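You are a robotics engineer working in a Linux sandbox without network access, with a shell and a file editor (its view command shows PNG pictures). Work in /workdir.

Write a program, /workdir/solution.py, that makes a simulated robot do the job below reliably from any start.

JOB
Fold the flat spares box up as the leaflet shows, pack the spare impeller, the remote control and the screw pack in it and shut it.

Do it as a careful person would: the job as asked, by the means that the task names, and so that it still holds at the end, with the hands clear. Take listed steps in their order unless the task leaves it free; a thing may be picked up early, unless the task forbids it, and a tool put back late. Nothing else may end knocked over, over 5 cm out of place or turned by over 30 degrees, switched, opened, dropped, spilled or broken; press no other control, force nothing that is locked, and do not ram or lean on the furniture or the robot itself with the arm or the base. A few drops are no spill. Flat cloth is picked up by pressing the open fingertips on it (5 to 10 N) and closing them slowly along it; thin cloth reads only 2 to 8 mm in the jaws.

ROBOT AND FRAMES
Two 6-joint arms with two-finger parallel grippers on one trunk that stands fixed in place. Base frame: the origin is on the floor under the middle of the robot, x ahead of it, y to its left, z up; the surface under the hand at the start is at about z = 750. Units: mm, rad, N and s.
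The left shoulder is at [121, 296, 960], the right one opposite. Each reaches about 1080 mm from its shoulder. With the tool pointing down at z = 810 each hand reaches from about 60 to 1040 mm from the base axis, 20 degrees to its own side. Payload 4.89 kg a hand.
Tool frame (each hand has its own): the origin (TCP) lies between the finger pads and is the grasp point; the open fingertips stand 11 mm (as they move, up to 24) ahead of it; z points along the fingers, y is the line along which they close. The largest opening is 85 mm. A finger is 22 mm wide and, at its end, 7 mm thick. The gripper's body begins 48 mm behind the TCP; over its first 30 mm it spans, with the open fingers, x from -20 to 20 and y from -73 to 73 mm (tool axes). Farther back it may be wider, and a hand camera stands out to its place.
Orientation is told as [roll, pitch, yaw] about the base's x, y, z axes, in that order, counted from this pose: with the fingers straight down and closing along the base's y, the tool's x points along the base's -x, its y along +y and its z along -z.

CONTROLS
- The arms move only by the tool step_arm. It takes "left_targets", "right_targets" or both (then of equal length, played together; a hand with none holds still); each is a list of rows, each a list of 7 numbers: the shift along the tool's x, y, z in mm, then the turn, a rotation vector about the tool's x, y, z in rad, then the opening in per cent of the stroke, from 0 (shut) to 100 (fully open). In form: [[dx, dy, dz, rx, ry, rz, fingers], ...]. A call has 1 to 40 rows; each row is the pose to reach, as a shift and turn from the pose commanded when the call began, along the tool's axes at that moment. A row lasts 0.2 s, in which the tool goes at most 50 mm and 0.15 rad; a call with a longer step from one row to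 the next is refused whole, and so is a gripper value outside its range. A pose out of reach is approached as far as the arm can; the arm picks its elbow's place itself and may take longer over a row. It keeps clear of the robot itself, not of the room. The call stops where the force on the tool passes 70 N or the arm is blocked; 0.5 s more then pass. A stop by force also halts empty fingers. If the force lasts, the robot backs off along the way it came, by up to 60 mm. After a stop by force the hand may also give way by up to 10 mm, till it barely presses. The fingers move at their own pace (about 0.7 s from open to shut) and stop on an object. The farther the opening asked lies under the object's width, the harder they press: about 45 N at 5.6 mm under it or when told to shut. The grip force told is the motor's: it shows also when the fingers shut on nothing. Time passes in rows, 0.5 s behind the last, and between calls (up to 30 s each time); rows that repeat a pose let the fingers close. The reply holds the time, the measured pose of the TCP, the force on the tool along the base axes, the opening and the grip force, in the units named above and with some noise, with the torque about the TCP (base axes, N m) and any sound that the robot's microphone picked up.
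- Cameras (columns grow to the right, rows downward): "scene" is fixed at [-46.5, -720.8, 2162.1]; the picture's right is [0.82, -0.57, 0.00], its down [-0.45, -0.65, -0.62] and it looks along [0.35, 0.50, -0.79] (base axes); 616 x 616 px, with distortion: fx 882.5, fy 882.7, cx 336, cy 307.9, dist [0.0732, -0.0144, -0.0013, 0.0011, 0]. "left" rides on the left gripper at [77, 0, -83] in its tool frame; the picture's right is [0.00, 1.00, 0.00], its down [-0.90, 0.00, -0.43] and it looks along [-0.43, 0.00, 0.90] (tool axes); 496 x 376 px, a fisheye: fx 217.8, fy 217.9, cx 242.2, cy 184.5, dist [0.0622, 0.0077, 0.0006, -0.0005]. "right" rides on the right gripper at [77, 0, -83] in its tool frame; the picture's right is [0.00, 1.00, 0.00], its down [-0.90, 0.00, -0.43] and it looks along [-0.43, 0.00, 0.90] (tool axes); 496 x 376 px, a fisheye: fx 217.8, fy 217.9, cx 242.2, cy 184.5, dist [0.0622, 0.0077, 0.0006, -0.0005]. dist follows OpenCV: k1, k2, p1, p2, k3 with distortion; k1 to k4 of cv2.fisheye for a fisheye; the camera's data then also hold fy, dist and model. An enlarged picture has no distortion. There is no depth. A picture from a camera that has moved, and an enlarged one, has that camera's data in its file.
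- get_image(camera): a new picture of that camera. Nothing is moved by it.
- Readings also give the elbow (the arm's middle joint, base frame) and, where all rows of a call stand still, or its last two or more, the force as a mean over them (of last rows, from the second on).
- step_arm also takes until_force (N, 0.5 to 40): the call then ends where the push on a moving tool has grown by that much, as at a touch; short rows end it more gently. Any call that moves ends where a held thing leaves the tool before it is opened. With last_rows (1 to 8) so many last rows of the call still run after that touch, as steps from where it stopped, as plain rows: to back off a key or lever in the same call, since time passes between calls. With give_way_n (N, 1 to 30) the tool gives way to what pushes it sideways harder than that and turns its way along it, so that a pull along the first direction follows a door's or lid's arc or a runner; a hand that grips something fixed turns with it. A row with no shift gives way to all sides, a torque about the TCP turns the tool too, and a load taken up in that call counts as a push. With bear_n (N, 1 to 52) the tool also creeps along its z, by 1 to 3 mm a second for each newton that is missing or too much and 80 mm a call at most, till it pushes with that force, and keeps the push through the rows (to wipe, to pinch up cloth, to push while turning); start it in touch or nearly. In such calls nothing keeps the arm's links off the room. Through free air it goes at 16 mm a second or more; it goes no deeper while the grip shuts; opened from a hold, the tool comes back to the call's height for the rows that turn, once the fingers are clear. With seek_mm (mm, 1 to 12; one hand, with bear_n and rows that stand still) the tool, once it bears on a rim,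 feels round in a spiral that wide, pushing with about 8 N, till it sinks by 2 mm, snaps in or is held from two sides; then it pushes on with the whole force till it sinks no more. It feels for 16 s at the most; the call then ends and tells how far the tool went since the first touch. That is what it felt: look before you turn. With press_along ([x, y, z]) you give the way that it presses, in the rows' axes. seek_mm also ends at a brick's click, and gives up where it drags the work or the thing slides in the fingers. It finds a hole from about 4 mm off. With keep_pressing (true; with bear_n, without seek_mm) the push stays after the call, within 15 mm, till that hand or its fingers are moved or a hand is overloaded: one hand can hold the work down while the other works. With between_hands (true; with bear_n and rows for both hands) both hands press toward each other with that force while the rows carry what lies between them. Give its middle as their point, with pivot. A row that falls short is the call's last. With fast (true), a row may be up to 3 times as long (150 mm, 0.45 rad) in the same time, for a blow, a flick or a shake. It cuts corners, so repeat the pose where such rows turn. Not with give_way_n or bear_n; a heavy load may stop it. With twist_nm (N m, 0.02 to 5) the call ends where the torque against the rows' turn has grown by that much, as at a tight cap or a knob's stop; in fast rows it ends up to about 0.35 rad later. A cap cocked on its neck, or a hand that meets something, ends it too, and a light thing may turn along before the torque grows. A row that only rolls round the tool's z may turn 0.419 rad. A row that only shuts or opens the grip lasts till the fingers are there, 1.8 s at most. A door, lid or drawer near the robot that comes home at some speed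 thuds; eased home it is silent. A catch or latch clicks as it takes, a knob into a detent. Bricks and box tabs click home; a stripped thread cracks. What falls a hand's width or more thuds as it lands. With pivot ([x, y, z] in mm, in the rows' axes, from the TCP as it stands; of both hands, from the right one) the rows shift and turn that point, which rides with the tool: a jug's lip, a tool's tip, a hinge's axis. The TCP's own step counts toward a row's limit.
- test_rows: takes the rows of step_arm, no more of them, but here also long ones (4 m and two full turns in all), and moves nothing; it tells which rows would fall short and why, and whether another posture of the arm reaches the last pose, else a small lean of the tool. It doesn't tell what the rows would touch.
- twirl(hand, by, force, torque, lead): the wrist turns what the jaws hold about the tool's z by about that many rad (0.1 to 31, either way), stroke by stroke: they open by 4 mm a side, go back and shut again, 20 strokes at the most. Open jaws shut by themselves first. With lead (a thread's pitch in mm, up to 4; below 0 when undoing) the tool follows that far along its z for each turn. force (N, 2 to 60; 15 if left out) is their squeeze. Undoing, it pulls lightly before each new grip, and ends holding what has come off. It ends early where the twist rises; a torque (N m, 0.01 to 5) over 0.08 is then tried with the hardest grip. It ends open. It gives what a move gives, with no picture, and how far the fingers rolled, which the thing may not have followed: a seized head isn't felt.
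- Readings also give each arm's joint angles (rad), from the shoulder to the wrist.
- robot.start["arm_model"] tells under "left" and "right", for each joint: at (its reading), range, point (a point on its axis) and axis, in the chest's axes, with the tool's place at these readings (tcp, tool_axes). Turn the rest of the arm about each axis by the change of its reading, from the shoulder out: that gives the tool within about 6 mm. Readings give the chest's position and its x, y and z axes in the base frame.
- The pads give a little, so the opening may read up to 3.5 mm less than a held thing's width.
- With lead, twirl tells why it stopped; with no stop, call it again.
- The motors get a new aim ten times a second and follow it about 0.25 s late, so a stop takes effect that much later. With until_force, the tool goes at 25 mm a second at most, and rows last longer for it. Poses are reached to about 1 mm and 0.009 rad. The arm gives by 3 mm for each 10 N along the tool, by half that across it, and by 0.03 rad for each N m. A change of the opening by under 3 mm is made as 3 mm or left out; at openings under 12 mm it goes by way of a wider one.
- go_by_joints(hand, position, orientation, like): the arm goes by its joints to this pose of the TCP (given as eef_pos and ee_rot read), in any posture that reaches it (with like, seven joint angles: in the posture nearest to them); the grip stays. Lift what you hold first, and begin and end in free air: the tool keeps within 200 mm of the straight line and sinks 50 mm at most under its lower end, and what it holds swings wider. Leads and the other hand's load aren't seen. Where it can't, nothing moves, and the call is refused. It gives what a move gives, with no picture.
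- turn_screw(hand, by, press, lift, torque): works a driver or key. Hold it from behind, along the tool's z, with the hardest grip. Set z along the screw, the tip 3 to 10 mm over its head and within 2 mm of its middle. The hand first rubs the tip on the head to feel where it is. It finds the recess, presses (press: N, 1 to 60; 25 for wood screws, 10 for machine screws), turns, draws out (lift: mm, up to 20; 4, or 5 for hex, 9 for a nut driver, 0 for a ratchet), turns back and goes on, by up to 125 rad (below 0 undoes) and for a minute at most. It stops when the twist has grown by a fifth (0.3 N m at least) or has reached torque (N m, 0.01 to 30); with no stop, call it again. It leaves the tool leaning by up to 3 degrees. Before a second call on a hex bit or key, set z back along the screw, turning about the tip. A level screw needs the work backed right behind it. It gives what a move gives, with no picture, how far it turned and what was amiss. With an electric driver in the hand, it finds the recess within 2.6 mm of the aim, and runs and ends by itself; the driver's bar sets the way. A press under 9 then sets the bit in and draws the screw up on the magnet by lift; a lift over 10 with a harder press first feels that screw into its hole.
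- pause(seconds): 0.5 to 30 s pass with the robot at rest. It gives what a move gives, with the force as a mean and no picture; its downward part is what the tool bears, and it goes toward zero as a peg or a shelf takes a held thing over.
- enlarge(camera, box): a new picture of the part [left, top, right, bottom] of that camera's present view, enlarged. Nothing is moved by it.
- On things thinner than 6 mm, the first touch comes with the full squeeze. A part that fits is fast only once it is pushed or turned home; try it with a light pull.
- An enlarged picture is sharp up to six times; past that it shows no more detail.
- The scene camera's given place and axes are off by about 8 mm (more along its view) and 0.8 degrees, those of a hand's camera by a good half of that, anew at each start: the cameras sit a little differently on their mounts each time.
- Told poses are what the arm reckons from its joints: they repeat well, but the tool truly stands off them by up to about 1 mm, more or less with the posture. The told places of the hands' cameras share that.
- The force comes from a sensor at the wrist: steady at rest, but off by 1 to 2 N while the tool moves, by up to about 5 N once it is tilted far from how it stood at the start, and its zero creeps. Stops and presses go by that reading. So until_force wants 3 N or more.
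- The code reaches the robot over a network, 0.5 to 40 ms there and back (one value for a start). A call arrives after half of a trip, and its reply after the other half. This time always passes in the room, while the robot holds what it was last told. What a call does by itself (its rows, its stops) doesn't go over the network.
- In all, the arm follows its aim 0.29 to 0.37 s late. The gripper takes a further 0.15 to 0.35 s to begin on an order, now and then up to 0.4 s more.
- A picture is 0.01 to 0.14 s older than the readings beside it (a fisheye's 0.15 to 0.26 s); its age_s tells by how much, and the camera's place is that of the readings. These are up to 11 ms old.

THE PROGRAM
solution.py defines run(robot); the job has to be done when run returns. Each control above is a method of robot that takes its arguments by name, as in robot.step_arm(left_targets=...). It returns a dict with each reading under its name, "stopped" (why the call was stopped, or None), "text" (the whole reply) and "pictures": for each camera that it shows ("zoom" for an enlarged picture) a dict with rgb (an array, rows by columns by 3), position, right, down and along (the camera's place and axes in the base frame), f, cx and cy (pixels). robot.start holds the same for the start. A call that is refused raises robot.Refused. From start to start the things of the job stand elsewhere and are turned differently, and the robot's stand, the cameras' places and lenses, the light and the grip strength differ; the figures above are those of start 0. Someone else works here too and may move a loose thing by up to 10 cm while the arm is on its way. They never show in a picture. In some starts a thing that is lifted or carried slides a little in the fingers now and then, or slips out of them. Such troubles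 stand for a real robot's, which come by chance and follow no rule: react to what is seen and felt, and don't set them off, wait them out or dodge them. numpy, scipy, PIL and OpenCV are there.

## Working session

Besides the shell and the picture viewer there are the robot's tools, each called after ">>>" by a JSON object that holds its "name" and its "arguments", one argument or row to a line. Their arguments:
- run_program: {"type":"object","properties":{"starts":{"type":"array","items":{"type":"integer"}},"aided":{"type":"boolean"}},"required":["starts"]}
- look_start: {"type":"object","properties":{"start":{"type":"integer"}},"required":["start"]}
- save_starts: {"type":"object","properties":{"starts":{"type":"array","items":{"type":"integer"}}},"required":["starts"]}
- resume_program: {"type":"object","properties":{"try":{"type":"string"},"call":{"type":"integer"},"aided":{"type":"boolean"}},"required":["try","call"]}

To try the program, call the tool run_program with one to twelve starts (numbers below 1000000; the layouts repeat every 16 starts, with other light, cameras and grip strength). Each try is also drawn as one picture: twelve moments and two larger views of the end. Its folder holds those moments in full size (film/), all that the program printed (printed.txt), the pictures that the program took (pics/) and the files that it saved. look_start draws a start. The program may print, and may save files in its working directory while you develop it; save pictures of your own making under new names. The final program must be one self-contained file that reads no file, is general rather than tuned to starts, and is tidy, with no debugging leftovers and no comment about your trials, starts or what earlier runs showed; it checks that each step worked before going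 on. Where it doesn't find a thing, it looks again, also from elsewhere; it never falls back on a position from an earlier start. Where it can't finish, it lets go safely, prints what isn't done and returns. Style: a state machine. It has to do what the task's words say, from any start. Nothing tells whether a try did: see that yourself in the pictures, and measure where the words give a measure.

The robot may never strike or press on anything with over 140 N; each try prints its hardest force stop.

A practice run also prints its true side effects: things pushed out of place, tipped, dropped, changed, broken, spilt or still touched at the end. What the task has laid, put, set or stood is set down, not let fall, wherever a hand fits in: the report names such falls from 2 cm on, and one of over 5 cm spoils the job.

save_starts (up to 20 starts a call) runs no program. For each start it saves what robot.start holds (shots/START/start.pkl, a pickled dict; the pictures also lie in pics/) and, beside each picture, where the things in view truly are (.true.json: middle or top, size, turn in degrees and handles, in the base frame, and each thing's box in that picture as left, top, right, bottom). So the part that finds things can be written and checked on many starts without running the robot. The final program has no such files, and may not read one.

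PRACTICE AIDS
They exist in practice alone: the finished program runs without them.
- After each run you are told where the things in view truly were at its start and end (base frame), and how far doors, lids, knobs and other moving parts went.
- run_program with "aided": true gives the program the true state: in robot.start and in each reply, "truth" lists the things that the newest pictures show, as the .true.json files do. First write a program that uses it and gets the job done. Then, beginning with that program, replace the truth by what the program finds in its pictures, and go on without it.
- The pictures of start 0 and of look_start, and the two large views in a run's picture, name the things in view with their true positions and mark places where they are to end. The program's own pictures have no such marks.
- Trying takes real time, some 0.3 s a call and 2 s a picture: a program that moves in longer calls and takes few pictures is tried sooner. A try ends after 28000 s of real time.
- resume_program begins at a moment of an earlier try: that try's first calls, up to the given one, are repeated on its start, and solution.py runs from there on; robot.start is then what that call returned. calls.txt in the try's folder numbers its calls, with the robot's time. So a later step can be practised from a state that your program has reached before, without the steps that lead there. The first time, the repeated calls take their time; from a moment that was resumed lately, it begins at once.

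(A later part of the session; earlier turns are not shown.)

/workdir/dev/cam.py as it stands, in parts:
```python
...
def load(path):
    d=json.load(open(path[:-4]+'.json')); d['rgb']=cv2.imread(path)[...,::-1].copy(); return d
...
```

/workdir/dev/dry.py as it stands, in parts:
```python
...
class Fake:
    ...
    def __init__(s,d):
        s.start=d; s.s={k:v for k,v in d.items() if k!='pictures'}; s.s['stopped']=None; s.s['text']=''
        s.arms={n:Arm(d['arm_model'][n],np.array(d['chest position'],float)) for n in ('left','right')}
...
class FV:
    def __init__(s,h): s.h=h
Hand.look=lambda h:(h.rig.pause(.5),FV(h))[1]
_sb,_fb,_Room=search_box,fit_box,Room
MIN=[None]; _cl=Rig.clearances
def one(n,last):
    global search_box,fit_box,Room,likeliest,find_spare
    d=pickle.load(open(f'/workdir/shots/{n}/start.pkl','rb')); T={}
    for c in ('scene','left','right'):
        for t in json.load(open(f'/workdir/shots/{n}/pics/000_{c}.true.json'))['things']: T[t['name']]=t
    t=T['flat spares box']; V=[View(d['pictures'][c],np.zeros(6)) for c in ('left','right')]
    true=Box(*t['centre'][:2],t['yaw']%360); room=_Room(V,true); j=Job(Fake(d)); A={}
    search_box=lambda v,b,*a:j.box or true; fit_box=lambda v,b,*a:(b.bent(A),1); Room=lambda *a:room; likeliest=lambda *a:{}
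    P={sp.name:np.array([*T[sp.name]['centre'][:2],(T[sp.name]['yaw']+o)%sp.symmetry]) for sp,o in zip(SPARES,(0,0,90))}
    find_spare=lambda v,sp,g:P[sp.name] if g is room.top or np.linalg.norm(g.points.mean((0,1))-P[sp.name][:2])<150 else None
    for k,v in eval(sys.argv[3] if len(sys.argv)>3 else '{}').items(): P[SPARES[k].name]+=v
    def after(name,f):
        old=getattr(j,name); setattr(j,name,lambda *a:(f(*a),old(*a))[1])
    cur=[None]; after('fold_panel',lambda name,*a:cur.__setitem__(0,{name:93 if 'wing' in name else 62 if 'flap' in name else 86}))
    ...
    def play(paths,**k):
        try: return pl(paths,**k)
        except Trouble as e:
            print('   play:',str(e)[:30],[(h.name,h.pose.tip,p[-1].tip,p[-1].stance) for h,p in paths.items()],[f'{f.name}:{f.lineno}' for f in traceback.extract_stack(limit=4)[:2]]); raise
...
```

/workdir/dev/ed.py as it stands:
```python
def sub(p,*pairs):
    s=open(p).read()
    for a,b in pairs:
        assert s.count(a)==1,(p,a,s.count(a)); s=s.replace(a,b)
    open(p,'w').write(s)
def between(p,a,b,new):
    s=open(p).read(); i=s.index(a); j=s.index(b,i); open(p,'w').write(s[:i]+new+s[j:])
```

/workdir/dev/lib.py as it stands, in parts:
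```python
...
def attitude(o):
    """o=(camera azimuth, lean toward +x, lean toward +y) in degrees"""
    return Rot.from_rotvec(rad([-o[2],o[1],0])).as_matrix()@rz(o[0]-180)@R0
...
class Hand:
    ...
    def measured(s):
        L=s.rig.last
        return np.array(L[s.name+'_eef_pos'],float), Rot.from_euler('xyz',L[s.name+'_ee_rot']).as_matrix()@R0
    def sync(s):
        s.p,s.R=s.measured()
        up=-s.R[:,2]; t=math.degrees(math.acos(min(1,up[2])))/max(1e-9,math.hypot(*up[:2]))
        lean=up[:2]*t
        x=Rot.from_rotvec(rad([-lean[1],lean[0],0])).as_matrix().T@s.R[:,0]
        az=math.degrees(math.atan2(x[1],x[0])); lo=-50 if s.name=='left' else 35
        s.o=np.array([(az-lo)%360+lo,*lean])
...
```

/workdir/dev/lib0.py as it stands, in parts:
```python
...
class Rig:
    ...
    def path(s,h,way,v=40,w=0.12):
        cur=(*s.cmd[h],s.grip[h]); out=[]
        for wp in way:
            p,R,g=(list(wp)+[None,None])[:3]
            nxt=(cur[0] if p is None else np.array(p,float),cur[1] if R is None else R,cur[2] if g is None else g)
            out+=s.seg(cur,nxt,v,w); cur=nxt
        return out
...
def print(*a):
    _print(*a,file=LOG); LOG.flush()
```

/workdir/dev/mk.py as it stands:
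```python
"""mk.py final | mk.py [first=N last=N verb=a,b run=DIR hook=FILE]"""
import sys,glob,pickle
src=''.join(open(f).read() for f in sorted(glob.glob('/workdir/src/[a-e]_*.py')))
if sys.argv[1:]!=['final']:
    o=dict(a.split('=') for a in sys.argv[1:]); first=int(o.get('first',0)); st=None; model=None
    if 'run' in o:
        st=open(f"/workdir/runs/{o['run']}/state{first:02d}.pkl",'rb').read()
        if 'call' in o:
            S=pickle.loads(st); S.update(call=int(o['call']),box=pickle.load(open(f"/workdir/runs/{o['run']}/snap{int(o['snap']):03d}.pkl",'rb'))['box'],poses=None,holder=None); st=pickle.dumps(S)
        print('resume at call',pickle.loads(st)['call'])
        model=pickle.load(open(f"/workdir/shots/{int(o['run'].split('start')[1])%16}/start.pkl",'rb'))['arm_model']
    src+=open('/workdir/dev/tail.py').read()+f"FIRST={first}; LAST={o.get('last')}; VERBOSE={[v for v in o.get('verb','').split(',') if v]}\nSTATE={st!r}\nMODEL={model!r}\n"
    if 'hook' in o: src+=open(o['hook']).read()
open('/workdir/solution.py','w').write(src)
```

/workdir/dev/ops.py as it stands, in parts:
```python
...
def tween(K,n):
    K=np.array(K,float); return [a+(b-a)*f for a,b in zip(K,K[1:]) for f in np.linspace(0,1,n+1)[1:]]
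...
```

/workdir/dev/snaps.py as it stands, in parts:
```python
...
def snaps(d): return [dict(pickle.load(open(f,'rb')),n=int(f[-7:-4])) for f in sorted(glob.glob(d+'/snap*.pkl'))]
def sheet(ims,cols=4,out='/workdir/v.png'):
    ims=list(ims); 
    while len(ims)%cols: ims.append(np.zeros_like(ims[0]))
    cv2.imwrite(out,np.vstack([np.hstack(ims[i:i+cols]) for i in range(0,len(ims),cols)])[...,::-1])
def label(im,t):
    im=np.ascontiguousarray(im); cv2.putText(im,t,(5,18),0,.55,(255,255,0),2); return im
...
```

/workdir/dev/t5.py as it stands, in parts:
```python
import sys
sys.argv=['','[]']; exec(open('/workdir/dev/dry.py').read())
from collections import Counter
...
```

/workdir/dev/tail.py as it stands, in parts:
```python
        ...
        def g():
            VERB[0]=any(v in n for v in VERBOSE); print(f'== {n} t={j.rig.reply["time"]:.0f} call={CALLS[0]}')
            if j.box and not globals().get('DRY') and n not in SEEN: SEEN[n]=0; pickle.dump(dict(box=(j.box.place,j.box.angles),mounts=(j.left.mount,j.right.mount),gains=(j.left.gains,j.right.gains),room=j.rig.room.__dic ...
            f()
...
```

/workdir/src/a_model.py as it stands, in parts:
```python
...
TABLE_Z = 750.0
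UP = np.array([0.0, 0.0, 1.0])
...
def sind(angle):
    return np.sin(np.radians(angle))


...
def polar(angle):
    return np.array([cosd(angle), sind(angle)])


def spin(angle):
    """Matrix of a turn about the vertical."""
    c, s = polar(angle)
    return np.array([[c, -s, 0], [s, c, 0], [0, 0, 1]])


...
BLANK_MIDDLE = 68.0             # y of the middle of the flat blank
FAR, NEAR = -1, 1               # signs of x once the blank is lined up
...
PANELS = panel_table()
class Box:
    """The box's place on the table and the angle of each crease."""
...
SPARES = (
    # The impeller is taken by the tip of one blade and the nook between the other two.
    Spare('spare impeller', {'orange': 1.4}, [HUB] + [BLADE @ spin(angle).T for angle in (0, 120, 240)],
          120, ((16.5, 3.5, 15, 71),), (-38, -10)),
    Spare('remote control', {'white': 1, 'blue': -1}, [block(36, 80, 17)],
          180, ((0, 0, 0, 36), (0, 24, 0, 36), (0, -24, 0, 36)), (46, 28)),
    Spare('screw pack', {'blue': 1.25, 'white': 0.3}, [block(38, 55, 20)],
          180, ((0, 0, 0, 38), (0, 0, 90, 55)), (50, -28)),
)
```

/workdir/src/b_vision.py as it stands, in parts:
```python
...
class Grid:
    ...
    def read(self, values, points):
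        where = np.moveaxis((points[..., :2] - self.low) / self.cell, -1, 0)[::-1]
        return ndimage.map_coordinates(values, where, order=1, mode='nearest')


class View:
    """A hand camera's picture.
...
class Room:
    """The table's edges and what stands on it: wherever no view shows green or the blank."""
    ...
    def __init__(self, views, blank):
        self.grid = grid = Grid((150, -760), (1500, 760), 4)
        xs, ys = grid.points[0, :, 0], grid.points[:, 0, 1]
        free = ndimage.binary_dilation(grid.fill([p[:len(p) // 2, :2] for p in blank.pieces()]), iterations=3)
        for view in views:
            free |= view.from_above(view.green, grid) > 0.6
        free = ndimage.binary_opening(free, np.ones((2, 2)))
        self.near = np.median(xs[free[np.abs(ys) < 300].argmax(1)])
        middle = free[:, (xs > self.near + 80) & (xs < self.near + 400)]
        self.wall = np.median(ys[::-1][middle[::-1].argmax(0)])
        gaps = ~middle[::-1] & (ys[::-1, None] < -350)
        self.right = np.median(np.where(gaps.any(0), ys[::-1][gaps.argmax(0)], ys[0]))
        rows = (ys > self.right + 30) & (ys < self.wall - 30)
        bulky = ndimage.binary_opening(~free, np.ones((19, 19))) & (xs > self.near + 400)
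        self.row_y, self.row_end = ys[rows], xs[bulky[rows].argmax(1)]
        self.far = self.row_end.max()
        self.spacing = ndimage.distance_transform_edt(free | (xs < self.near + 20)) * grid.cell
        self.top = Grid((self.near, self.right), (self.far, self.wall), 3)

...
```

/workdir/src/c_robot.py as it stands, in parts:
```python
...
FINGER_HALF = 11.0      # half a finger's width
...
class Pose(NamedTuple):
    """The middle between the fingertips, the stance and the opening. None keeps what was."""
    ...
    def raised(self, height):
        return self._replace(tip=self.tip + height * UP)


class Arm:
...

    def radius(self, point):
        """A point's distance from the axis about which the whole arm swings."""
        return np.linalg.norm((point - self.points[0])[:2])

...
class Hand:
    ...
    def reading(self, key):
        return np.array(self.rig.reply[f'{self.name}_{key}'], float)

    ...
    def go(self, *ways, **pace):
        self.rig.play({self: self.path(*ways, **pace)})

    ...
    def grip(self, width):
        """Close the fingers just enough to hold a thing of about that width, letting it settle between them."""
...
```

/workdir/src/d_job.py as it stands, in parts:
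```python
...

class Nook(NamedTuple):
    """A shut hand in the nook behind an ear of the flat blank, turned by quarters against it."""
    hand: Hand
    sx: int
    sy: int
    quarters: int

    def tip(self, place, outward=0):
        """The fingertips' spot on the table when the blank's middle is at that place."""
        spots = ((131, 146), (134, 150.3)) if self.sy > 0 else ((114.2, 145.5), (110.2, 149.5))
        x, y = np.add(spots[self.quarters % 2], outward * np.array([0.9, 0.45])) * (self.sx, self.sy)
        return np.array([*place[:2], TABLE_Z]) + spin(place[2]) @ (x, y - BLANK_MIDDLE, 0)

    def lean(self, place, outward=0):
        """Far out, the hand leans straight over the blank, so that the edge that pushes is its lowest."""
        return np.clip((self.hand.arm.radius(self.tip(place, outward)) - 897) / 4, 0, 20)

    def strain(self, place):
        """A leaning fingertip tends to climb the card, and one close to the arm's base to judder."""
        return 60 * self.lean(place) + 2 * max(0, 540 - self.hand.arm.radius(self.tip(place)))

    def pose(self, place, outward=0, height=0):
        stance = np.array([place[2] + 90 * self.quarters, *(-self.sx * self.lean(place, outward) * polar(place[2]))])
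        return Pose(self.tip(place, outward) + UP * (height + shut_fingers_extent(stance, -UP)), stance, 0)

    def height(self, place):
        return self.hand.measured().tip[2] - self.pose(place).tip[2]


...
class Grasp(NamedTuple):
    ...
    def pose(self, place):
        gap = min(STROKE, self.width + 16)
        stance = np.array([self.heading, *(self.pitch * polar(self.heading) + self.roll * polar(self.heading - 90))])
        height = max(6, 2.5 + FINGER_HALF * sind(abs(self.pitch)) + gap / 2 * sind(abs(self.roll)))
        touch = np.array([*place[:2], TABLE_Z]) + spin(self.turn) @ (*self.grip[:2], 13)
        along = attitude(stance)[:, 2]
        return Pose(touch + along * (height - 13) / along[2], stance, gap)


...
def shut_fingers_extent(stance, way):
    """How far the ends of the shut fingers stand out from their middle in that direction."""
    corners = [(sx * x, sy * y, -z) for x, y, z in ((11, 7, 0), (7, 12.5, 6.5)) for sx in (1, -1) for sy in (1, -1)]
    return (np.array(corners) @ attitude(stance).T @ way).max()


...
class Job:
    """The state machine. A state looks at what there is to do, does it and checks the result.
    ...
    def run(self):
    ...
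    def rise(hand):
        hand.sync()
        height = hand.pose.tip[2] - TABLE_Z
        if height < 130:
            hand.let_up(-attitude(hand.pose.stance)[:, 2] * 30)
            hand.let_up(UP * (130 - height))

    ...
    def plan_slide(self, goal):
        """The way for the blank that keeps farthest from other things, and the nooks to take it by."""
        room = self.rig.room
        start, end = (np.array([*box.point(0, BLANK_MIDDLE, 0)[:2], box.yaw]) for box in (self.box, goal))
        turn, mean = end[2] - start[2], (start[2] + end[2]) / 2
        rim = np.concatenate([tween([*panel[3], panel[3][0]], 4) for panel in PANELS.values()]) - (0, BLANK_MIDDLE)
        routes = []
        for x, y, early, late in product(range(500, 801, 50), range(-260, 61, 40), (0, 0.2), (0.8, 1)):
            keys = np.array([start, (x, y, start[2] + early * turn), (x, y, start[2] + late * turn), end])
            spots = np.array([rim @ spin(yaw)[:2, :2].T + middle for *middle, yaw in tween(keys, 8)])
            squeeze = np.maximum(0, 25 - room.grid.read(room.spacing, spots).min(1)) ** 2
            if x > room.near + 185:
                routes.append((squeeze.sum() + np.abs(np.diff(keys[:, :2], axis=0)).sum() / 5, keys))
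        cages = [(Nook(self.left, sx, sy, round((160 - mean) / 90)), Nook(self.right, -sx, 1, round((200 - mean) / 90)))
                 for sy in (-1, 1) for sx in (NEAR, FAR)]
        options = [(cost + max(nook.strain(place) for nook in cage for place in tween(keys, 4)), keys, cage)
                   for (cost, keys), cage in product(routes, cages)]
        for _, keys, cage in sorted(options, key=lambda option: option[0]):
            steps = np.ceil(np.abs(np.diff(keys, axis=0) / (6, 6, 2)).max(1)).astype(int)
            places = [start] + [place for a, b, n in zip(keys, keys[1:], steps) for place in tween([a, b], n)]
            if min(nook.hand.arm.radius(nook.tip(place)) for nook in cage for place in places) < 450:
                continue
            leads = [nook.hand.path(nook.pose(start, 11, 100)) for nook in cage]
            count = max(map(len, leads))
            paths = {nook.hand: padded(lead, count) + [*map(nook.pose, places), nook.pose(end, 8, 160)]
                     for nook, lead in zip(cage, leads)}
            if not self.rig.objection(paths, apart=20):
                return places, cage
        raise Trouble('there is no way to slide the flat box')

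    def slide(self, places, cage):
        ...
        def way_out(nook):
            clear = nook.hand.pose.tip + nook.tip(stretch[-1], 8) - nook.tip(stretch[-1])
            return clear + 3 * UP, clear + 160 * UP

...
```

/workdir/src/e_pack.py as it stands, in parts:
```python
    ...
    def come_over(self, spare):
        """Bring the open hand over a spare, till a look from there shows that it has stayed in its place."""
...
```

```bash
cd /workdir && python3 - <<'E'
exec(open('dev/ed.py').read())
sub('dev/dry.py',("    def __init__(s,h): s.h=h\n","    def __init__(s,h,*a): s.data=h\n"),
("global search_box,fit_box,Room,likeliest,find_spare","global search_box,fit_box,Room,likeliest,find_spare,View,white_balance"),
("V=[View(d['pictures'][c],np.zeros(6)) for c in ('left','right')]","V=[_View(d['pictures'][c],np.zeros(6)) for c in ('left','right')]; View=FV; white_balance=lambda *a:1"),
("_sb,_fb,_Room=search_box,fit_box,Room","_sb,_fb,_Room,_View=search_box,fit_box,Room,View"))
E
cat > dev/t15.py <<'E'
"""slide routes drawn on the room map"""
import sys
STARTS=eval(sys.argv[1]); sys.argv=['','[]']; exec(open('/workdir/dev/dry.py').read())
sys.path.insert(0,'/workdir/dev'); from snaps import sheet,label
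from multiprocessing import Pool
def route(n):
    d=pickle.load(open(f'/workdir/shots/{n}/start.pkl','rb')); T={}
    for c in ('scene','left','right'):
        for t in json.load(open(f'/workdir/shots/{n}/pics/000_{c}.true.json'))['things']: T[t['name']]=t
    t=T['flat spares box']; V=[View(d['pictures'][c],np.zeros(6)) for c in ('left','right')]
    j=Job(Fake(d)); j.box=Box(*t['centre'][:2],t['yaw']%360); room=j.rig.room=Room(V,j.box)
    j.rig.play({j.left:j.left.path(Pose((680,110,980),(180,0,0),0)),j.right:j.right.path(Pose((640,-200,980),(180,0,-15),0))})
    goal=Box(max(room.near+190,min(620,room.row_end.min()-225)),max(-120,room.right+390),180); t0=time.time()
    im=np.dstack([np.uint8(room.spacing>0)*120]*3); px=lambda p:np.int32((np.array(p)[...,:2]-room.grid.low)/4)
    try: pl,cage=j.plan_slide(goal)
    except Trouble as e: return f'{n} {e}',label(im[40:-50,:250].transpose(1,0,2)[::-1,::-1],str(n))
    t0=time.time()-t0
    rim=np.concatenate([tween([*p[3],p[3][0]],20) for p in PANELS.values()])-(0,BLANK_MIDDLE)
    S=np.array([rim@spin(p[2])[:2,:2].T+p[:2] for p in pl]); cl=room.grid.read(room.spacing,S).min(1)
    for s in px(S).reshape(-1,2): im[s[1],s[0],0]=255
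    for nk,c in zip(cage,((0,255,0),(0,128,255))): cv2.polylines(im,[px([nk.tip(p) for p in pl])],False,c)
    return (f'{n} near{room.near:.0f} foot{room.row_end.min()} n={len(pl)} mid{pl[len(pl)//2]} clear {cl[0]:.0f}/{cl.min():.0f}/{cl[-1]:.0f} {[tuple(g[1:]) for g in cage]} r{[int(min(g.hand.arm.radius(g.tip(p)) for p in pl)) for g in cage]} lean{[int(max(g.lean(p) for p in pl)) for g in cage]} {t0:.0f}s',
        label(im[40:-50,:250].transpose(1,0,2)[::-1,::-1],str(n)))
if __name__=='__main__':
    R=Pool(2).map(route,STARTS); print(*(r[0] for r in R),sep='\n'); sheet([r[1] for r in R],6)
E
OMP_NUM_THREADS=1 python3 dev/t15.py "range(16)"
```

```text
0 near298 foot838 n=62 mid[600. -20. 165.] clear 10/10/88 [(1, -1, 0), (-1, 1, 1)] r[513, 569] lean[0, 0] 1s
1 near262 foot842 n=141 mid[ 650. -260.   65.] clear 43/0/26 [(1, 1, 1), (-1, 1, 1)] r[595, 454] lean[0, 0] 2s
2 near334 foot958 n=38 mid[ 618. -132.  196.] clear 12/12/106 [(1, -1, 0), (-1, 1, 0)] r[535, 706] lean[0, 0] 1s
3 near338 foot906 n=51 mid[570. -39. 177.] clear 13/13/111 [(1, 1, 0), (-1, 1, 0)] r[544, 671] lean[0, 0] 1s
4 near338 foot822 n=34 mid[ 585. -103.  178.] clear 54/45/105 [(1, 1, 0), (-1, 1, 0)] r[619, 685] lean[0, 0] 1s
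5 near286 foot878 n=39 mid[ 587. -109.  186.] clear 31/28/62 [(1, 1, 0), (-1, 1, 0)] r[638, 692] lean[0, 0] 1s
6 near346 foot910 n=93 mid[650. -60. 132.] clear 16/0/43 [(1, 1, 0), (-1, 1, 1)] r[607, 533] lean[0, 0] 1s
7 near306 foot866 n=35 mid[566. -89. 180.] clear 10/1/1 [(1, 1, 0), (-1, 1, 0)] r[636, 658] lean[0, 0] 1s
8 near334 foot934 n=71 mid[600. -60. 138.] clear 64/64/91 [(1, -1, 0), (-1, 1, 1)] r[548, 546] lean[0, 0] 1s
9 near434 foot1046 n=126 mid[650.  60. 107.] clear 14/1/5 [(1, 1, 1), (-1, 1, 1)] r[533, 603] lean[0, 0] 1s
10 near386 foot1010 n=53 mid[656. -61. 188.] clear 13/13/72 [(1, -1, 0), (-1, 1, 0)] r[530, 707] lean[0, 9] 1s
11 near438 foot978 n=131 mid[650.  60. 100.] clear 10/0/0 [(1, 1, 1), (-1, 1, 1)] r[533, 603] lean[0, 0] 1s
12 near378 foot1018 n=48 mid[600. -60. 175.] clear 11/11/134 [(1, 1, 0), (-1, 1, 0)] r[623, 696] lean[0, 0] 1s
13 near438 foot990 n=32 mid[ 691. -129.  180.] clear 11/11/123 [(1, -1, 0), (-1, 1, 0)] r[588, 715] lean[0, 0] 1s
14 near374 foot866 n=110 mid[ 650. -260.   97.] clear 10/0/20 [(1, 1, 1), (-1, 1, 1)] r[621, 469] lean[0, 0] 1s
15 near338 foot966 n=66 mid[602.   2. 185.] clear 12/12/39 [(-1, -1, 0), (1, 1, 0)] r[559, 455] lean[0, 0] 2s
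```

View /workdir/v.png

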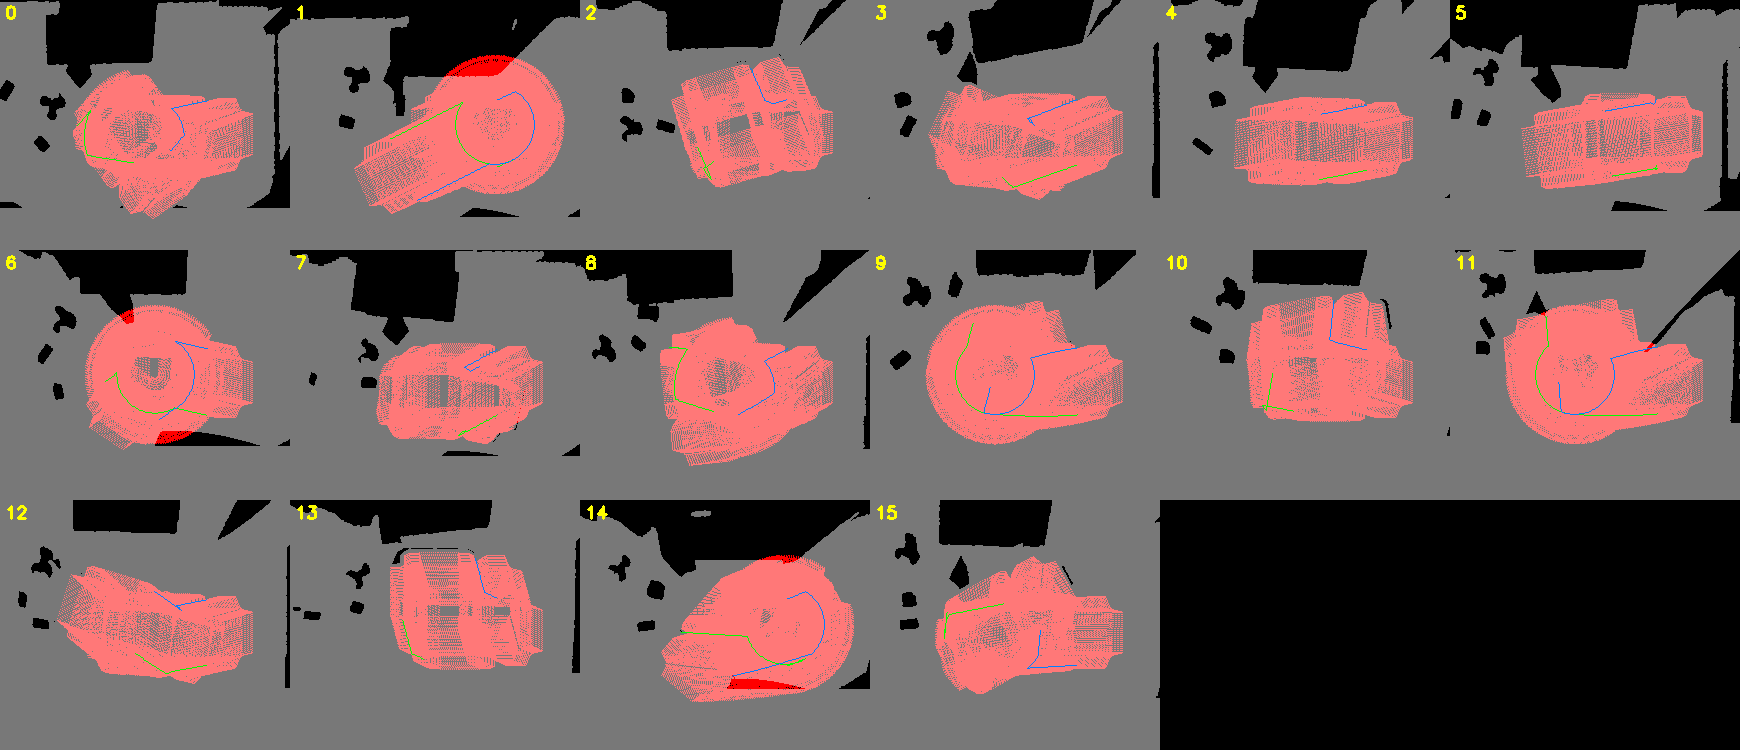

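```bash
cd /workdir && python3 - <<'E'
exec(open('dev/ed.py').read())
sub('src/c_robot.py',('''        """A point's distance from the axis about which the whole arm swings."""
        return np.linalg.norm((point - self.points[0])[:2])''','''        """Distances of points from the axis about which the whole arm swings."""
        return np.linalg.norm(points[..., :2] - self.points[0, :2], axis=-1)'''),('def radius(self, point):','def radius(self, points):'))
sub('src/b_vision.py',('''        self.spacing = ndimage.distance_transform_edt(free | (xs < self.near + 20)) * grid.cell
''','''        free |= xs < self.near + 100
        self.spacing = (ndimage.distance_transform_edt(free) - ndimage.distance_transform_edt(~free)) * grid.cell
'''))
between('src/d_job.py','class Nook(NamedTuple):','    def height(self, place):','''def on_blank(places, x, y):
    """Where a point of the flat blank lies when the blank's middle is at these places."""
    c, s = polar(places[..., 2])
    return places[..., :2] + np.stack([c * x - s * (y - BLANK_MIDDLE), s * x + c * (y - BLANK_MIDDLE)], -1)


class Nook(NamedTuple):
    """A shut hand in the nook behind an ear of the flat blank, turned by quarters against it."""
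    hand: Hand
    sx: int
    sy: int
    quarters: int

    def spot(self, place, outward=0):
        spots = ((131, 146), (134, 150.3)) if self.sy > 0 else ((114.2, 145.5), (110.2, 149.5))
        return on_blank(place, *np.add(spots[self.quarters % 2], outward * polar(27)) * (self.sx, self.sy))

    def radius(self, place, outward=0):
        return self.hand.arm.radius(self.spot(place, outward))

    def lean(self, place, outward=0):
        """Far out, the hand leans straight over the blank, so that the edge that pushes is its lowest."""
        return np.clip((self.radius(place, outward) - 897) / 4, 0, 20)

    def strain(self, place):
        """A leaning fingertip tends to climb the card, and one close to the arm's base to judder."""
        return 60 * self.lean(place) + np.interp(self.radius(place), [415, 450, 540], [500, 180, 0], left=np.inf)

    def pose(self, place, outward=0, height=0):
        stance = np.array([place[2] + 90 * self.quarters, *(-self.sx * self.lean(place, outward) * polar(place[2]))])
        z = TABLE_Z + height + shut_fingers_extent(stance, -UP)
        return Pose(np.append(self.spot(place, outward), z), stance, 0)

''')
between('src/d_job.py','        rim = np.concatenate([tween([*panel[3]','            leads = [nook.hand.path','''        routes = np.array([(start, (x, y, start[2] + early * turn), (x, y + drift, start[2] + late * turn), end)
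                           for x, y, drift, early, late
                           in product(range(500, 801, 15), range(-260, 61, 40), (0, -100, -200), (0, 0.2), (0.8, 1))
                           if x > room.near + 185 and y + drift > room.right + 300])
        samples = np.stack(tween(routes.swapaxes(0, 1), 12), 1)
        hull = cv2.convexHull(np.float32(np.concatenate([panel[3] for panel in PANELS.values()])))[:, 0]
        rim = np.transpose(tween([*hull, hull[0]], 7))
        spacing = room.grid.read(room.spacing, on_blank(samples[:, :, None], *rim)).min(2)
        costs = (np.maximum(0, 25 - spacing) ** 2).sum(1) + np.abs(np.diff(routes[..., :2], axis=1)).sum((1, 2)) / 5
        costs[spacing.min(1) < -12] = np.inf
        cages = [(Nook(self.left, sx, sy, round((160 - mean) / 90)), Nook(self.right, -sx, 1, round((200 - mean) / 90)))
                 for sy in (-1, 1) for sx in (NEAR, FAR)]
        options = [(cost, keys, cage) for cage in cages
                   for cost, keys in zip(costs + np.max([nook.strain(samples) for nook in cage], (0, 2)), routes)
                   if cost < np.inf]
        for _, keys, cage in sorted(options, key=lambda option: option[0]):
            steps = np.ceil(np.abs(np.diff(keys, axis=0) / (6, 6, 2)).max(1)).astype(int)
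            places = [start] + [place for a, b, n in zip(keys, keys[1:], steps) for place in tween([a, b], n)]
''')
sub('src/d_job.py',("clear = nook.hand.pose.tip + nook.tip(stretch[-1], 8) - nook.tip(stretch[-1])","clear = nook.hand.pose.tip + np.append(nook.spot(stretch[-1], 8) - nook.spot(stretch[-1]), 0)"))
sub('dev/dry.py',("g.hand.arm.radius(g.tip(p))","g.radius(p)"))
sub('dev/t15.py',("g.hand.arm.radius(g.tip(p))","g.radius(p)"),("nk.tip(p)","nk.spot(p)"),
("def route(n):\n","def route(n):\n    run=n if isinstance(n,str) else None; n=int(run.split('start')[1])%16 if run else n\n"),
("    j=Job(Fake(d));","    if run: V=[View(s['pic'],[z for z in snaps('/workdir/runs/'+run)[12:14] if z['cam']==s['cam']][0]['mount']) for s in snaps('/workdir/runs/'+run)[:12]]\n    j=Job(Fake(d));"),
("import sheet,label","import sheet,label,snaps"))
E
OMP_NUM_THREADS=1 python3 dev/t15.py "['051_start16','051_start17','048_start22','051_start24','051_start25','047_start10','051_start27','051_start30',2,3,4,5,7,12,13,15]"
```

```text
0 near286 foot890 n=47 mid[ 545. -101.  150.] clear 51/51/80 [(1, -1, 0), (-1, 1, 1)] r[541, 563] lean[0, 0] 1s
1 near234 foot846 n=81 mid[ 545. -120.  102.] clear 43/22/26 [(1, 1, 1), (-1, 1, 1)] r[551, 443] lean[0, 0] 1s
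6 near334 foot974 n=83 mid[635. -20. 129.] clear 89/60/180 [(1, 1, 0), (-1, 1, 1)] r[571, 534] lean[0, 0] 1s
8 near334 foot946 n=54 mid[560. -86. 139.] clear 63/53/96 [(1, -1, 0), (-1, 1, 1)] r[579, 551] lean[0, 0] 1s
9 near434 foot1054 n=115 mid[635. -20.  89.] clear 91/91/172 [(1, 1, 1), (-1, 1, 1)] r[566, 543] lean[0, 0] 1s
10 near386 foot1010 n=39 mid[ 696. -140.  190.] clear 25/25/172 [(-1, -1, 0), (1, 1, 0)] r[735, 455] lean[0, 0] 1s
11 near438 foot1062 n=120 mid[635. -20.  85.] clear 32/32/124 [(1, 1, 1), (-1, 1, 1)] r[566, 543] lean[0, 0] 1s
14 near286 foot910 n=73 mid[605. -35. 118.] clear 54/26/135 [(1, 1, 1), (-1, 1, 1)] r[540, 533] lean[0, 0] 1s
2 near334 foot958 n=55 mid[ 571. -192.  193.] clear 12/12/106 [(1, -1, 0), (-1, 1, 0)] r[551, 618] lean[0, 0] 1s
3 near338 foot906 n=55 mid[551. -28. 176.] clear 13/13/111 [(1, 1, 0), (-1, 1, 0)] r[536, 653] lean[0, 0] 1s
4 near338 foot822 n=36 mid[ 571. -109.  178.] clear 54/52/105 [(1, 1, 0), (-1, 1, 0)] r[619, 662] lean[0, 0] 1s
5 near286 foot878 n=43 mid[ 572. -121.  186.] clear 31/31/62 [(1, 1, 0), (-1, 1, 0)] r[638, 668] lean[0, 0] 0s
7 near306 foot866 n=46 mid[ 500. -220.  174.] clear 10/-4/-1 [(1, 1, 0), (-1, 1, 0)] r[671, 563] lean[0, 0] 1s
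12 near378 foot1018 n=88 mid[ 768. -207.  166.] clear 11/-2/134 [(1, -1, 0), (-1, 1, 0)] r[590, 708] lean[0, 0] 1s
13 near438 foot990 n=39 mid[ 675. -218.  180.] clear 11/11/124 [(1, -1, 0), (-1, 1, 0)] r[601, 710] lean[0, 0] 0s
15 near338 foot966 n=80 mid[564.  42. 185.] clear 12/12/39 [(-1, -1, 0), (1, 1, 0)] r[510, 455] lean[0, 0] 7s
```

View /workdir/v.png

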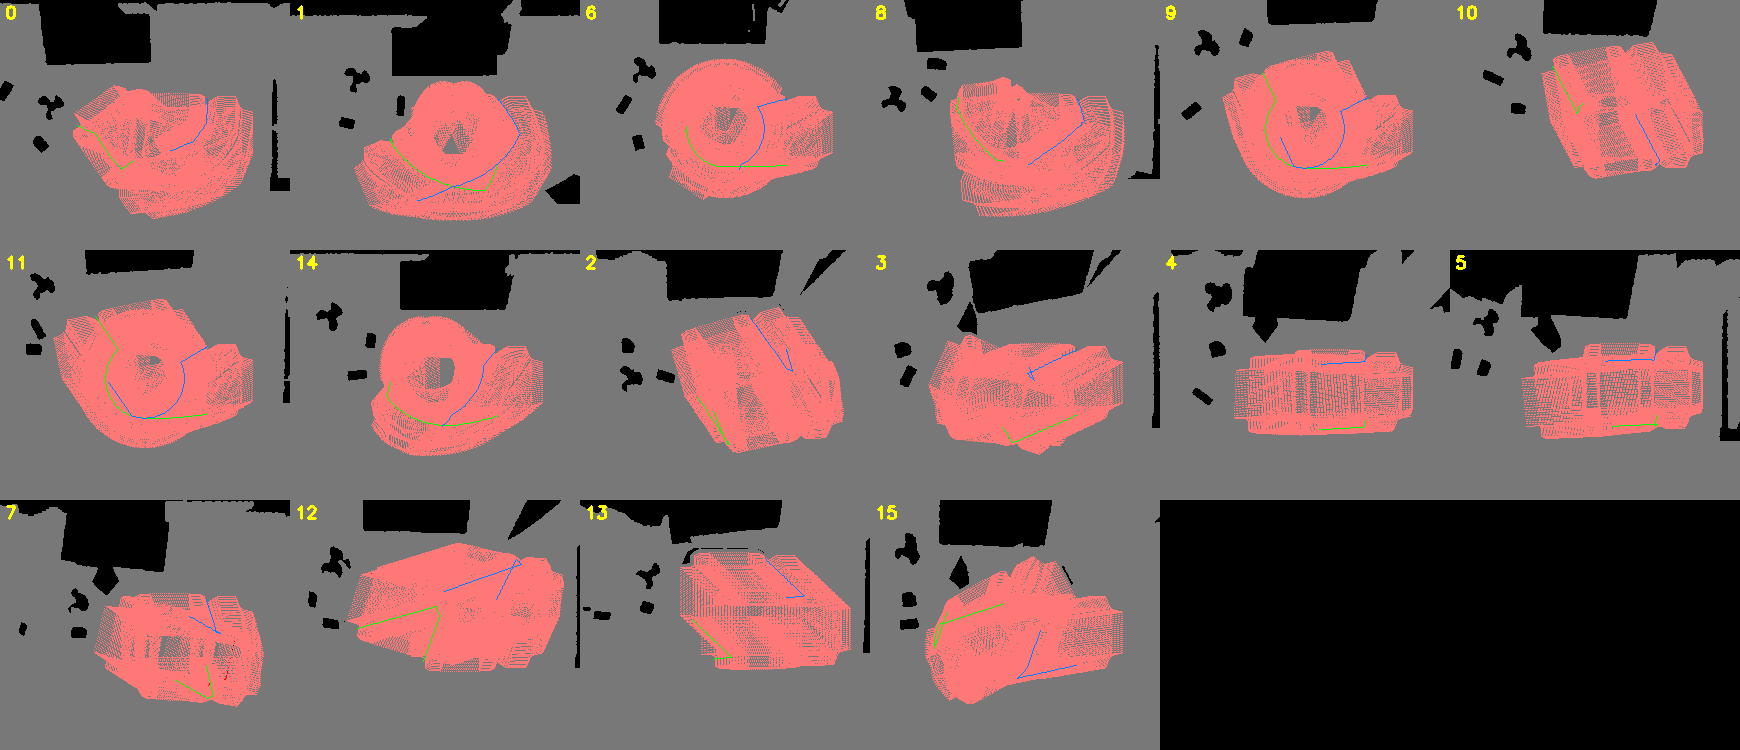

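```bash
cd /workdir && python3 - <<'E'
exec(open('dev/ed.py').read())
sub('src/d_job.py',('''        return 60 * self.lean(place) + np.interp(self.radius(place), [415, 450, 540], [500, 180, 0], left=np.inf)
''','''        strain = 60 * self.lean(place) + np.interp(self.radius(place), [415, 450, 540], [500, 180, 0], left=np.inf)
        return np.where(self.spot(place)[..., 0] > self.hand.rig.room.near + 22, strain, np.inf)
'''),
('''        height = max(6, 2.5 + FINGER_HALF * sind(abs(self.pitch)) + gap / 2 * sind(abs(self.roll)))
        touch = np.array([*place[:2], TABLE_Z]) + spin(self.turn) @ (*self.grip[:2], 13)
        along = attitude(stance)[:, 2]
        return Pose(touch + along * (height - 13) / along[2], stance, gap)
''','''        height = max(self.grip[4], 2.5 + FINGER_HALF * sind(abs(self.pitch)) + gap / 2 * sind(abs(self.roll)))
        touch = np.array([*place[:2], TABLE_Z]) + spin(self.turn) @ (*self.grip[:2], 15)
        along = attitude(stance)[:, 2]
        return Pose(touch + along * (height - 15) / along[2], stance, gap)
'''))
sub('src/a_model.py',("120, ((16.5, 3.5, 15, 71),), (-38, -10)),","120, ((0.5, -5, 5, 30, 12), (0.5, -5, 185, 30, 12)), (-38, -10)),"),
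("((0, 0, 0, 36), (0, 24, 0, 36), (0, -24, 0, 36))","((0, 0, 0, 36, 6), (0, 24, 0, 36, 6), (0, -24, 0, 36, 6))"),("((0, 0, 0, 38), (0, 0, 90, 55))","((0, 0, 0, 38, 6), (0, 0, 90, 55, 6))"))
E
cat > dev/h3.py <<'E'
def hook(j):
    def test():
        sp=SPARES[0]; h=j.left; j.right.go(Pose((620,-330,1020),(180,0,0),0)); j.box=Box(620,-300,180)
        def tr():
            r=j.rig.robot.get_image(camera='left'); t=[t for t in r['truth'] if t['name']==sp.name]; t=t[0] if t else None
            return t and f"rel{np.array(t['centre'])-h.measured().tip} yaw{t['yaw']:.0f} tilt{t['tilt']}"
        for k,(off,line,z) in enumerate([(-5,5,13),(-5,5,4),(-7,0,4),(-6,3,10),(-6,3,10)]):
            s=sp._replace(grips=((0,off,line+(180 if k%2 else 0),30,z),))
            try:
                g,place=j.come_over(s); st=g.pose(place); h.go(st.raised(32)); h.sync(); t=h.touch(st,force=4,speed=3)
                print('>>',off,line,z,'stance',st.stance,'touch',t,f'z={h.measured().tip[2]-750:.1f}',h.force,'yaw0',TR[sp.name]['yaw'],tr())
                h.grip(30); print('   grip',h.reading('opening'),h.reading('finger_force'),h.force,tr())
                h.go(st.tip+20*UP,speed=10); h.go(st.tip+(-120,-50,20),st.tip+(-10,0,20),speed=30); print('   carried',h.gripping,tr())
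                h.sync(); t=h.touch(st.tip+(-10,0,-1),force=4,speed=5); h.go(Pose(gap=37)); print('   down',t,tr()); h.go(h.pose.raised(100))
            except Trouble as e: print('TROUBLE',e); h.go(Pose(gap=45)); j.rise(h)
    j.states=[j.states[0],('test',test)]
E
python3 dev/mk.py hook=dev/h3.py
```

```text
(no output)
```

>>> {"name": "run_program", "arguments": {
  "starts": [24,25],
  "aided": true
}}

```text
start 24: the program ran to its end; ended at 146 s after 135 calls; force stops 0; side effects: none; picture: runs/054_start24/film.png
truly, at the start (base frame, mm): flat spares box middle [627.0, 75.0, 751.0], turned 96.0 degrees; spare impeller middle [747.0, 454.0, 760.0], turned -11.0 degrees; flat spares box inside top [626.0, 75.0, 753.0], turned 96.0 degrees; remote control middle [887.0, 292.0, 758.0], turned 176.0 degrees; screw pack middle [772.0, 323.0, 760.0], turned 51.0 degrees; flat spares box left side middle [641.0, -53.0, 751.0], turned to 0.0 degrees (shut 90.0, open 0.0); flat spares box left back ear middle [534.0, -64.0, 751.0], turned to 0.0 degrees (shut 90.0, open 0.0); flat spares box left front ear middle [748.0, -41.0, 751.0], turned to -0.0 degrees (shut 90.0, open 0.0); flat spares box back wall middle [520.0, 64.0, 751.0], turned to -0.0 degrees (shut 90.0, open 0.0); flat spares box front wall middle [735.0, 86.0, 751.0], turned to -0.0 degrees (shut 90.0, open 0.0); flat spares box wall top middle [765.0, 89.0, 751.0], turned to -0.0 degrees (shut 90.0, open 0.0); flat spares box left lid wing middle [426.0, -64.0, 751.0], turned to 0.0 degrees (shut 90.0, open 0.0); flat spares box inner wall middle [794.0, 92.0, 751.0], turned to -0.0 degrees (shut 90.0, open 0.0); flat spares box lid middle [417.0, 53.0, 751.0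], turned to 0.0 degrees (shut 90.0, open 0.0); flat spares box right side middle [614.0, 202.0, 751.0], turned to 0.0 degrees (shut 90.0, open 0.0); flat spares box right back ear middle [507.0, 191.0, 751.0], turned to 0.0 degrees (shut 90.0, open 0.0)
truly, at the end (base frame, mm): flat spares box middle [627.0, 75.0, 751.0], turned 96.0 degrees; spare impeller middle [701.0, 462.0, 760.0], turned 24.0 degrees; flat spares box inside top [626.0, 75.0, 753.0], turned 96.0 degrees; remote control middle [887.0, 292.0, 758.0], turned 176.0 degrees; screw pack middle [772.0, 323.0, 760.0], turned 51.0 degrees; flat spares box right side middle [614.0, 202.0, 751.0], turned to 0.0 degrees (shut 90.0, open 0.0); flat spares box right front ear middle [721.0, 213.0, 751.0], turned to -0.0 degrees (shut 90.0, open 0.0); flat spares box right back ear middle [507.0, 191.0, 751.0], turned to 0.0 degrees (shut 90.0, open 0.0); flat spares box front wall middle [735.0, 86.0, 751.0], turned to -0.0 degrees (shut 90.0, open 0.0); flat spares box back wall middle [520.0, 64.0, 751.0], turned to -0.0 degrees (shut 90.0, open 0.0); flat spares box wall top middle [765.0, 89.0, 751.0], turned to -0.0 degrees (shut 90.0, open 0.0); flat spares box inner wall middle [794.0, 92.0, 751.0], turned to -0.0 degrees (shut 90.0, open 0.0); flat spares box right lid wing middle [402.0, 169.0, 751.0], turned to 0.0 degrees (shut 90.0, open 0.0); flat spares box lid middle [417.0, 53.0, 751.0], turned to 0.0 degrees (shut 90.0, open 0.0); flat spares box left side middle [641.0, -53.0, 751.0], turned to 0.0 degrees (shut 90.0, open 0.0); flat spares box left back ear middle [534.0, -64.0, 751.0], turned to 0.0 degrees (shut 90.0, open 0.0)
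truly, parts that move: flat spares box left side turns from 90 (shut) to 0 (open) degrees: 0 at the start, 0 to 0 on the way, 0 at the end; flat spares box left back ear turns from 90 (shut) to 0 (open) degrees: 0 at the start, 0 to 0 on the way, 0 at the end; flat spares box left front ear turns from 90 (shut) to 0 (open) degrees: -0 at the start, -0 to -0 on the way, -0 at the end; flat spares box back wall turns from 90 (shut) to 0 (open) degrees: -0 at the start, -0 to -0 on the way, -0 at the end; flat spares box front wall turns from 90 (shut) to 0 (open) degrees: -0 at the start, -0 to -0 on the way, -0 at the end; flat spares box wall top turns from 90 (shut) to 0 (open) degrees: -0 at the start, -0 to -0 on the way, -0 at the end; flat spares box left lid wing turns from 90 (shut) to 0 (open) degrees: 0 at the start, 0 to 0 on the way, 0 at the end; flat spares box inner wall turns from 90 (shut) to 0 (open) degrees: -0 at the start, -0 to -0 on the way, -0 at the end

start 25: the program ran to its end; ended at 147 s after 135 calls; force stops 0; side effects: none; picture: runs/054_start25/film.png
truly, at the start (base frame, mm): flat spares box middle [767.0, -32.0, 751.0], turned 15.0 degrees; spare impeller middle [963.0, 375.0, 760.0], turned 120.0 degrees; flat spares box inside top [766.0, -30.0, 753.0], turned 15.0 degrees; remote control middle [704.0, 430.0, 758.0], turned 40.0 degrees; screw pack middle [992.0, 215.0, 760.0], turned 162.0 degrees; flat spares box left front ear middle [672.0, -169.0, 751.0], turned to -0.0 degrees (shut 90.0, open 0.0); flat spares box left side middle [643.0, -66.0, 751.0], turned to 0.0 degrees (shut 90.0, open 0.0); flat spares box front wall middle [796.0, -136.0, 751.0], turned to -0.0 degrees (shut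 90.0, open 0.0); flat spares box wall top middle [804.0, -165.0, 751.0], turned to -0.0 degrees (shut 90.0, open 0.0); flat spares box inner wall middle [811.0, -193.0, 751.0], turned to -0.0 degrees (shut 90.0, open 0.0); flat spares box lid flap middle [684.0, 267.0, 751.0], turned to 0.0 degrees (shut 90.0, open 0.0); flat spares box left lid wing middle [596.0, 144.0, 751.0], turned to 0.0 degrees (shut 90.0, open 0.0); flat spares box lid middle [710.0, 172.0, 751.0], turned to 0.0 degrees (shut 90.0, open 0.0); flat spares box left back ear middle [615.0, 38.0, 751.0], turned to 0.0 degrees (shut 90.0, open 0.0); flat spares box right front ear middle [919.0, -101.0, 751.0], turned to -0.0 degrees (shut 90.0, open 0.0); flat spares box back wall middle [738.0, 73.0, 751.0], turned to -0.0 degrees (shut 90.0, open 0.0)
truly, at the end (base frame, mm): flat spares box middle [767.0, -32.0, 751.0], turned 15.0 degrees; spare impeller middle [913.0, 374.0, 760.0], turned 162.0 degrees; flat spares box inside top [766.0, -30.0, 753.0], turned 15.0 degrees; remote control middle [704.0, 430.0, 758.0], turned 40.0 degrees; screw pack middle [992.0, 215.0, 760.0], turned 162.0 degrees; flat spares box lid flap middle [684.0, 267.0, 751.0], turned to 0.0 degrees (shut 90.0, open 0.0); flat spares box left lid wing middle [596.0, 144.0, 751.0], turned to 0.0 degrees (shut 90.0, open 0.0); flat spares box lid middle [710.0, 172.0, 751.0], turned to 0.0 degrees (shut 90.0, open 0.0); flat spares box left front ear middle [672.0, -169.0, 751.0], turned to -0.0 degrees (shut 90.0, open 0.0); flat spares box left back ear middle [615.0, 38.0, 751.0], turned to 0.0 degrees (shut 90.0, open 0.0); flat spares box back wall middle [738.0, 73.0, 751.0], turned to -0.0 degrees (shut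 90.0, open 0.0); flat spares box right lid wing middle [823.0, 206.0, 751.0], turned to 0.0 degrees (shut 90.0, open 0.0); flat spares box inner wall middle [811.0, -193.0, 751.0], turned to -0.0 degrees (shut 90.0, open 0.0); flat spares box wall top middle [804.0, -165.0, 751.0], turned to -0.0 degrees (shut 90.0, open 0.0); flat spares box front wall middle [796.0, -136.0, 751.0], turned to -0.0 degrees (shut 90.0, open 0.0); flat spares box left side middle [643.0, -66.0, 751.0], turned to 0.0 degrees (shut 90.0, open 0.0)
truly, parts that move: flat spares box left front ear turns from 90 (shut) to 0 (open) degrees: -0 at the start, -0 to -0 on the way, -0 at the end; flat spares box left side turns from 90 (shut) to 0 (open) degrees: 0 at the start, 0 to 0 on the way, 0 at the end; flat spares box front wall turns from 90 (shut) to 0 (open) degrees: -0 at the start, -0 to -0 on the way, -0 at the end; flat spares box wall top turns from 90 (shut) to 0 (open) degrees: -0 at the start, -0 to -0 on the way, -0 at the end; flat spares box inner wall turns from 90 (shut) to 0 (open) degrees: -0 at the start, -0 to -0 on the way, -0 at the end; flat spares box lid flap turns from 90 (shut) to 0 (open) degrees: 0 at the start, 0 to 0 on the way, 0 at the end; flat spares box left lid wing turns from 90 (shut) to 0 (open) degrees: 0 at the start, 0 to 0 on the way, 0 at the end; flat spares box lid turns from 90 (shut) to 0 (open) degrees: 0 at the start, 0 to 0 on the way, 0 at the end
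```

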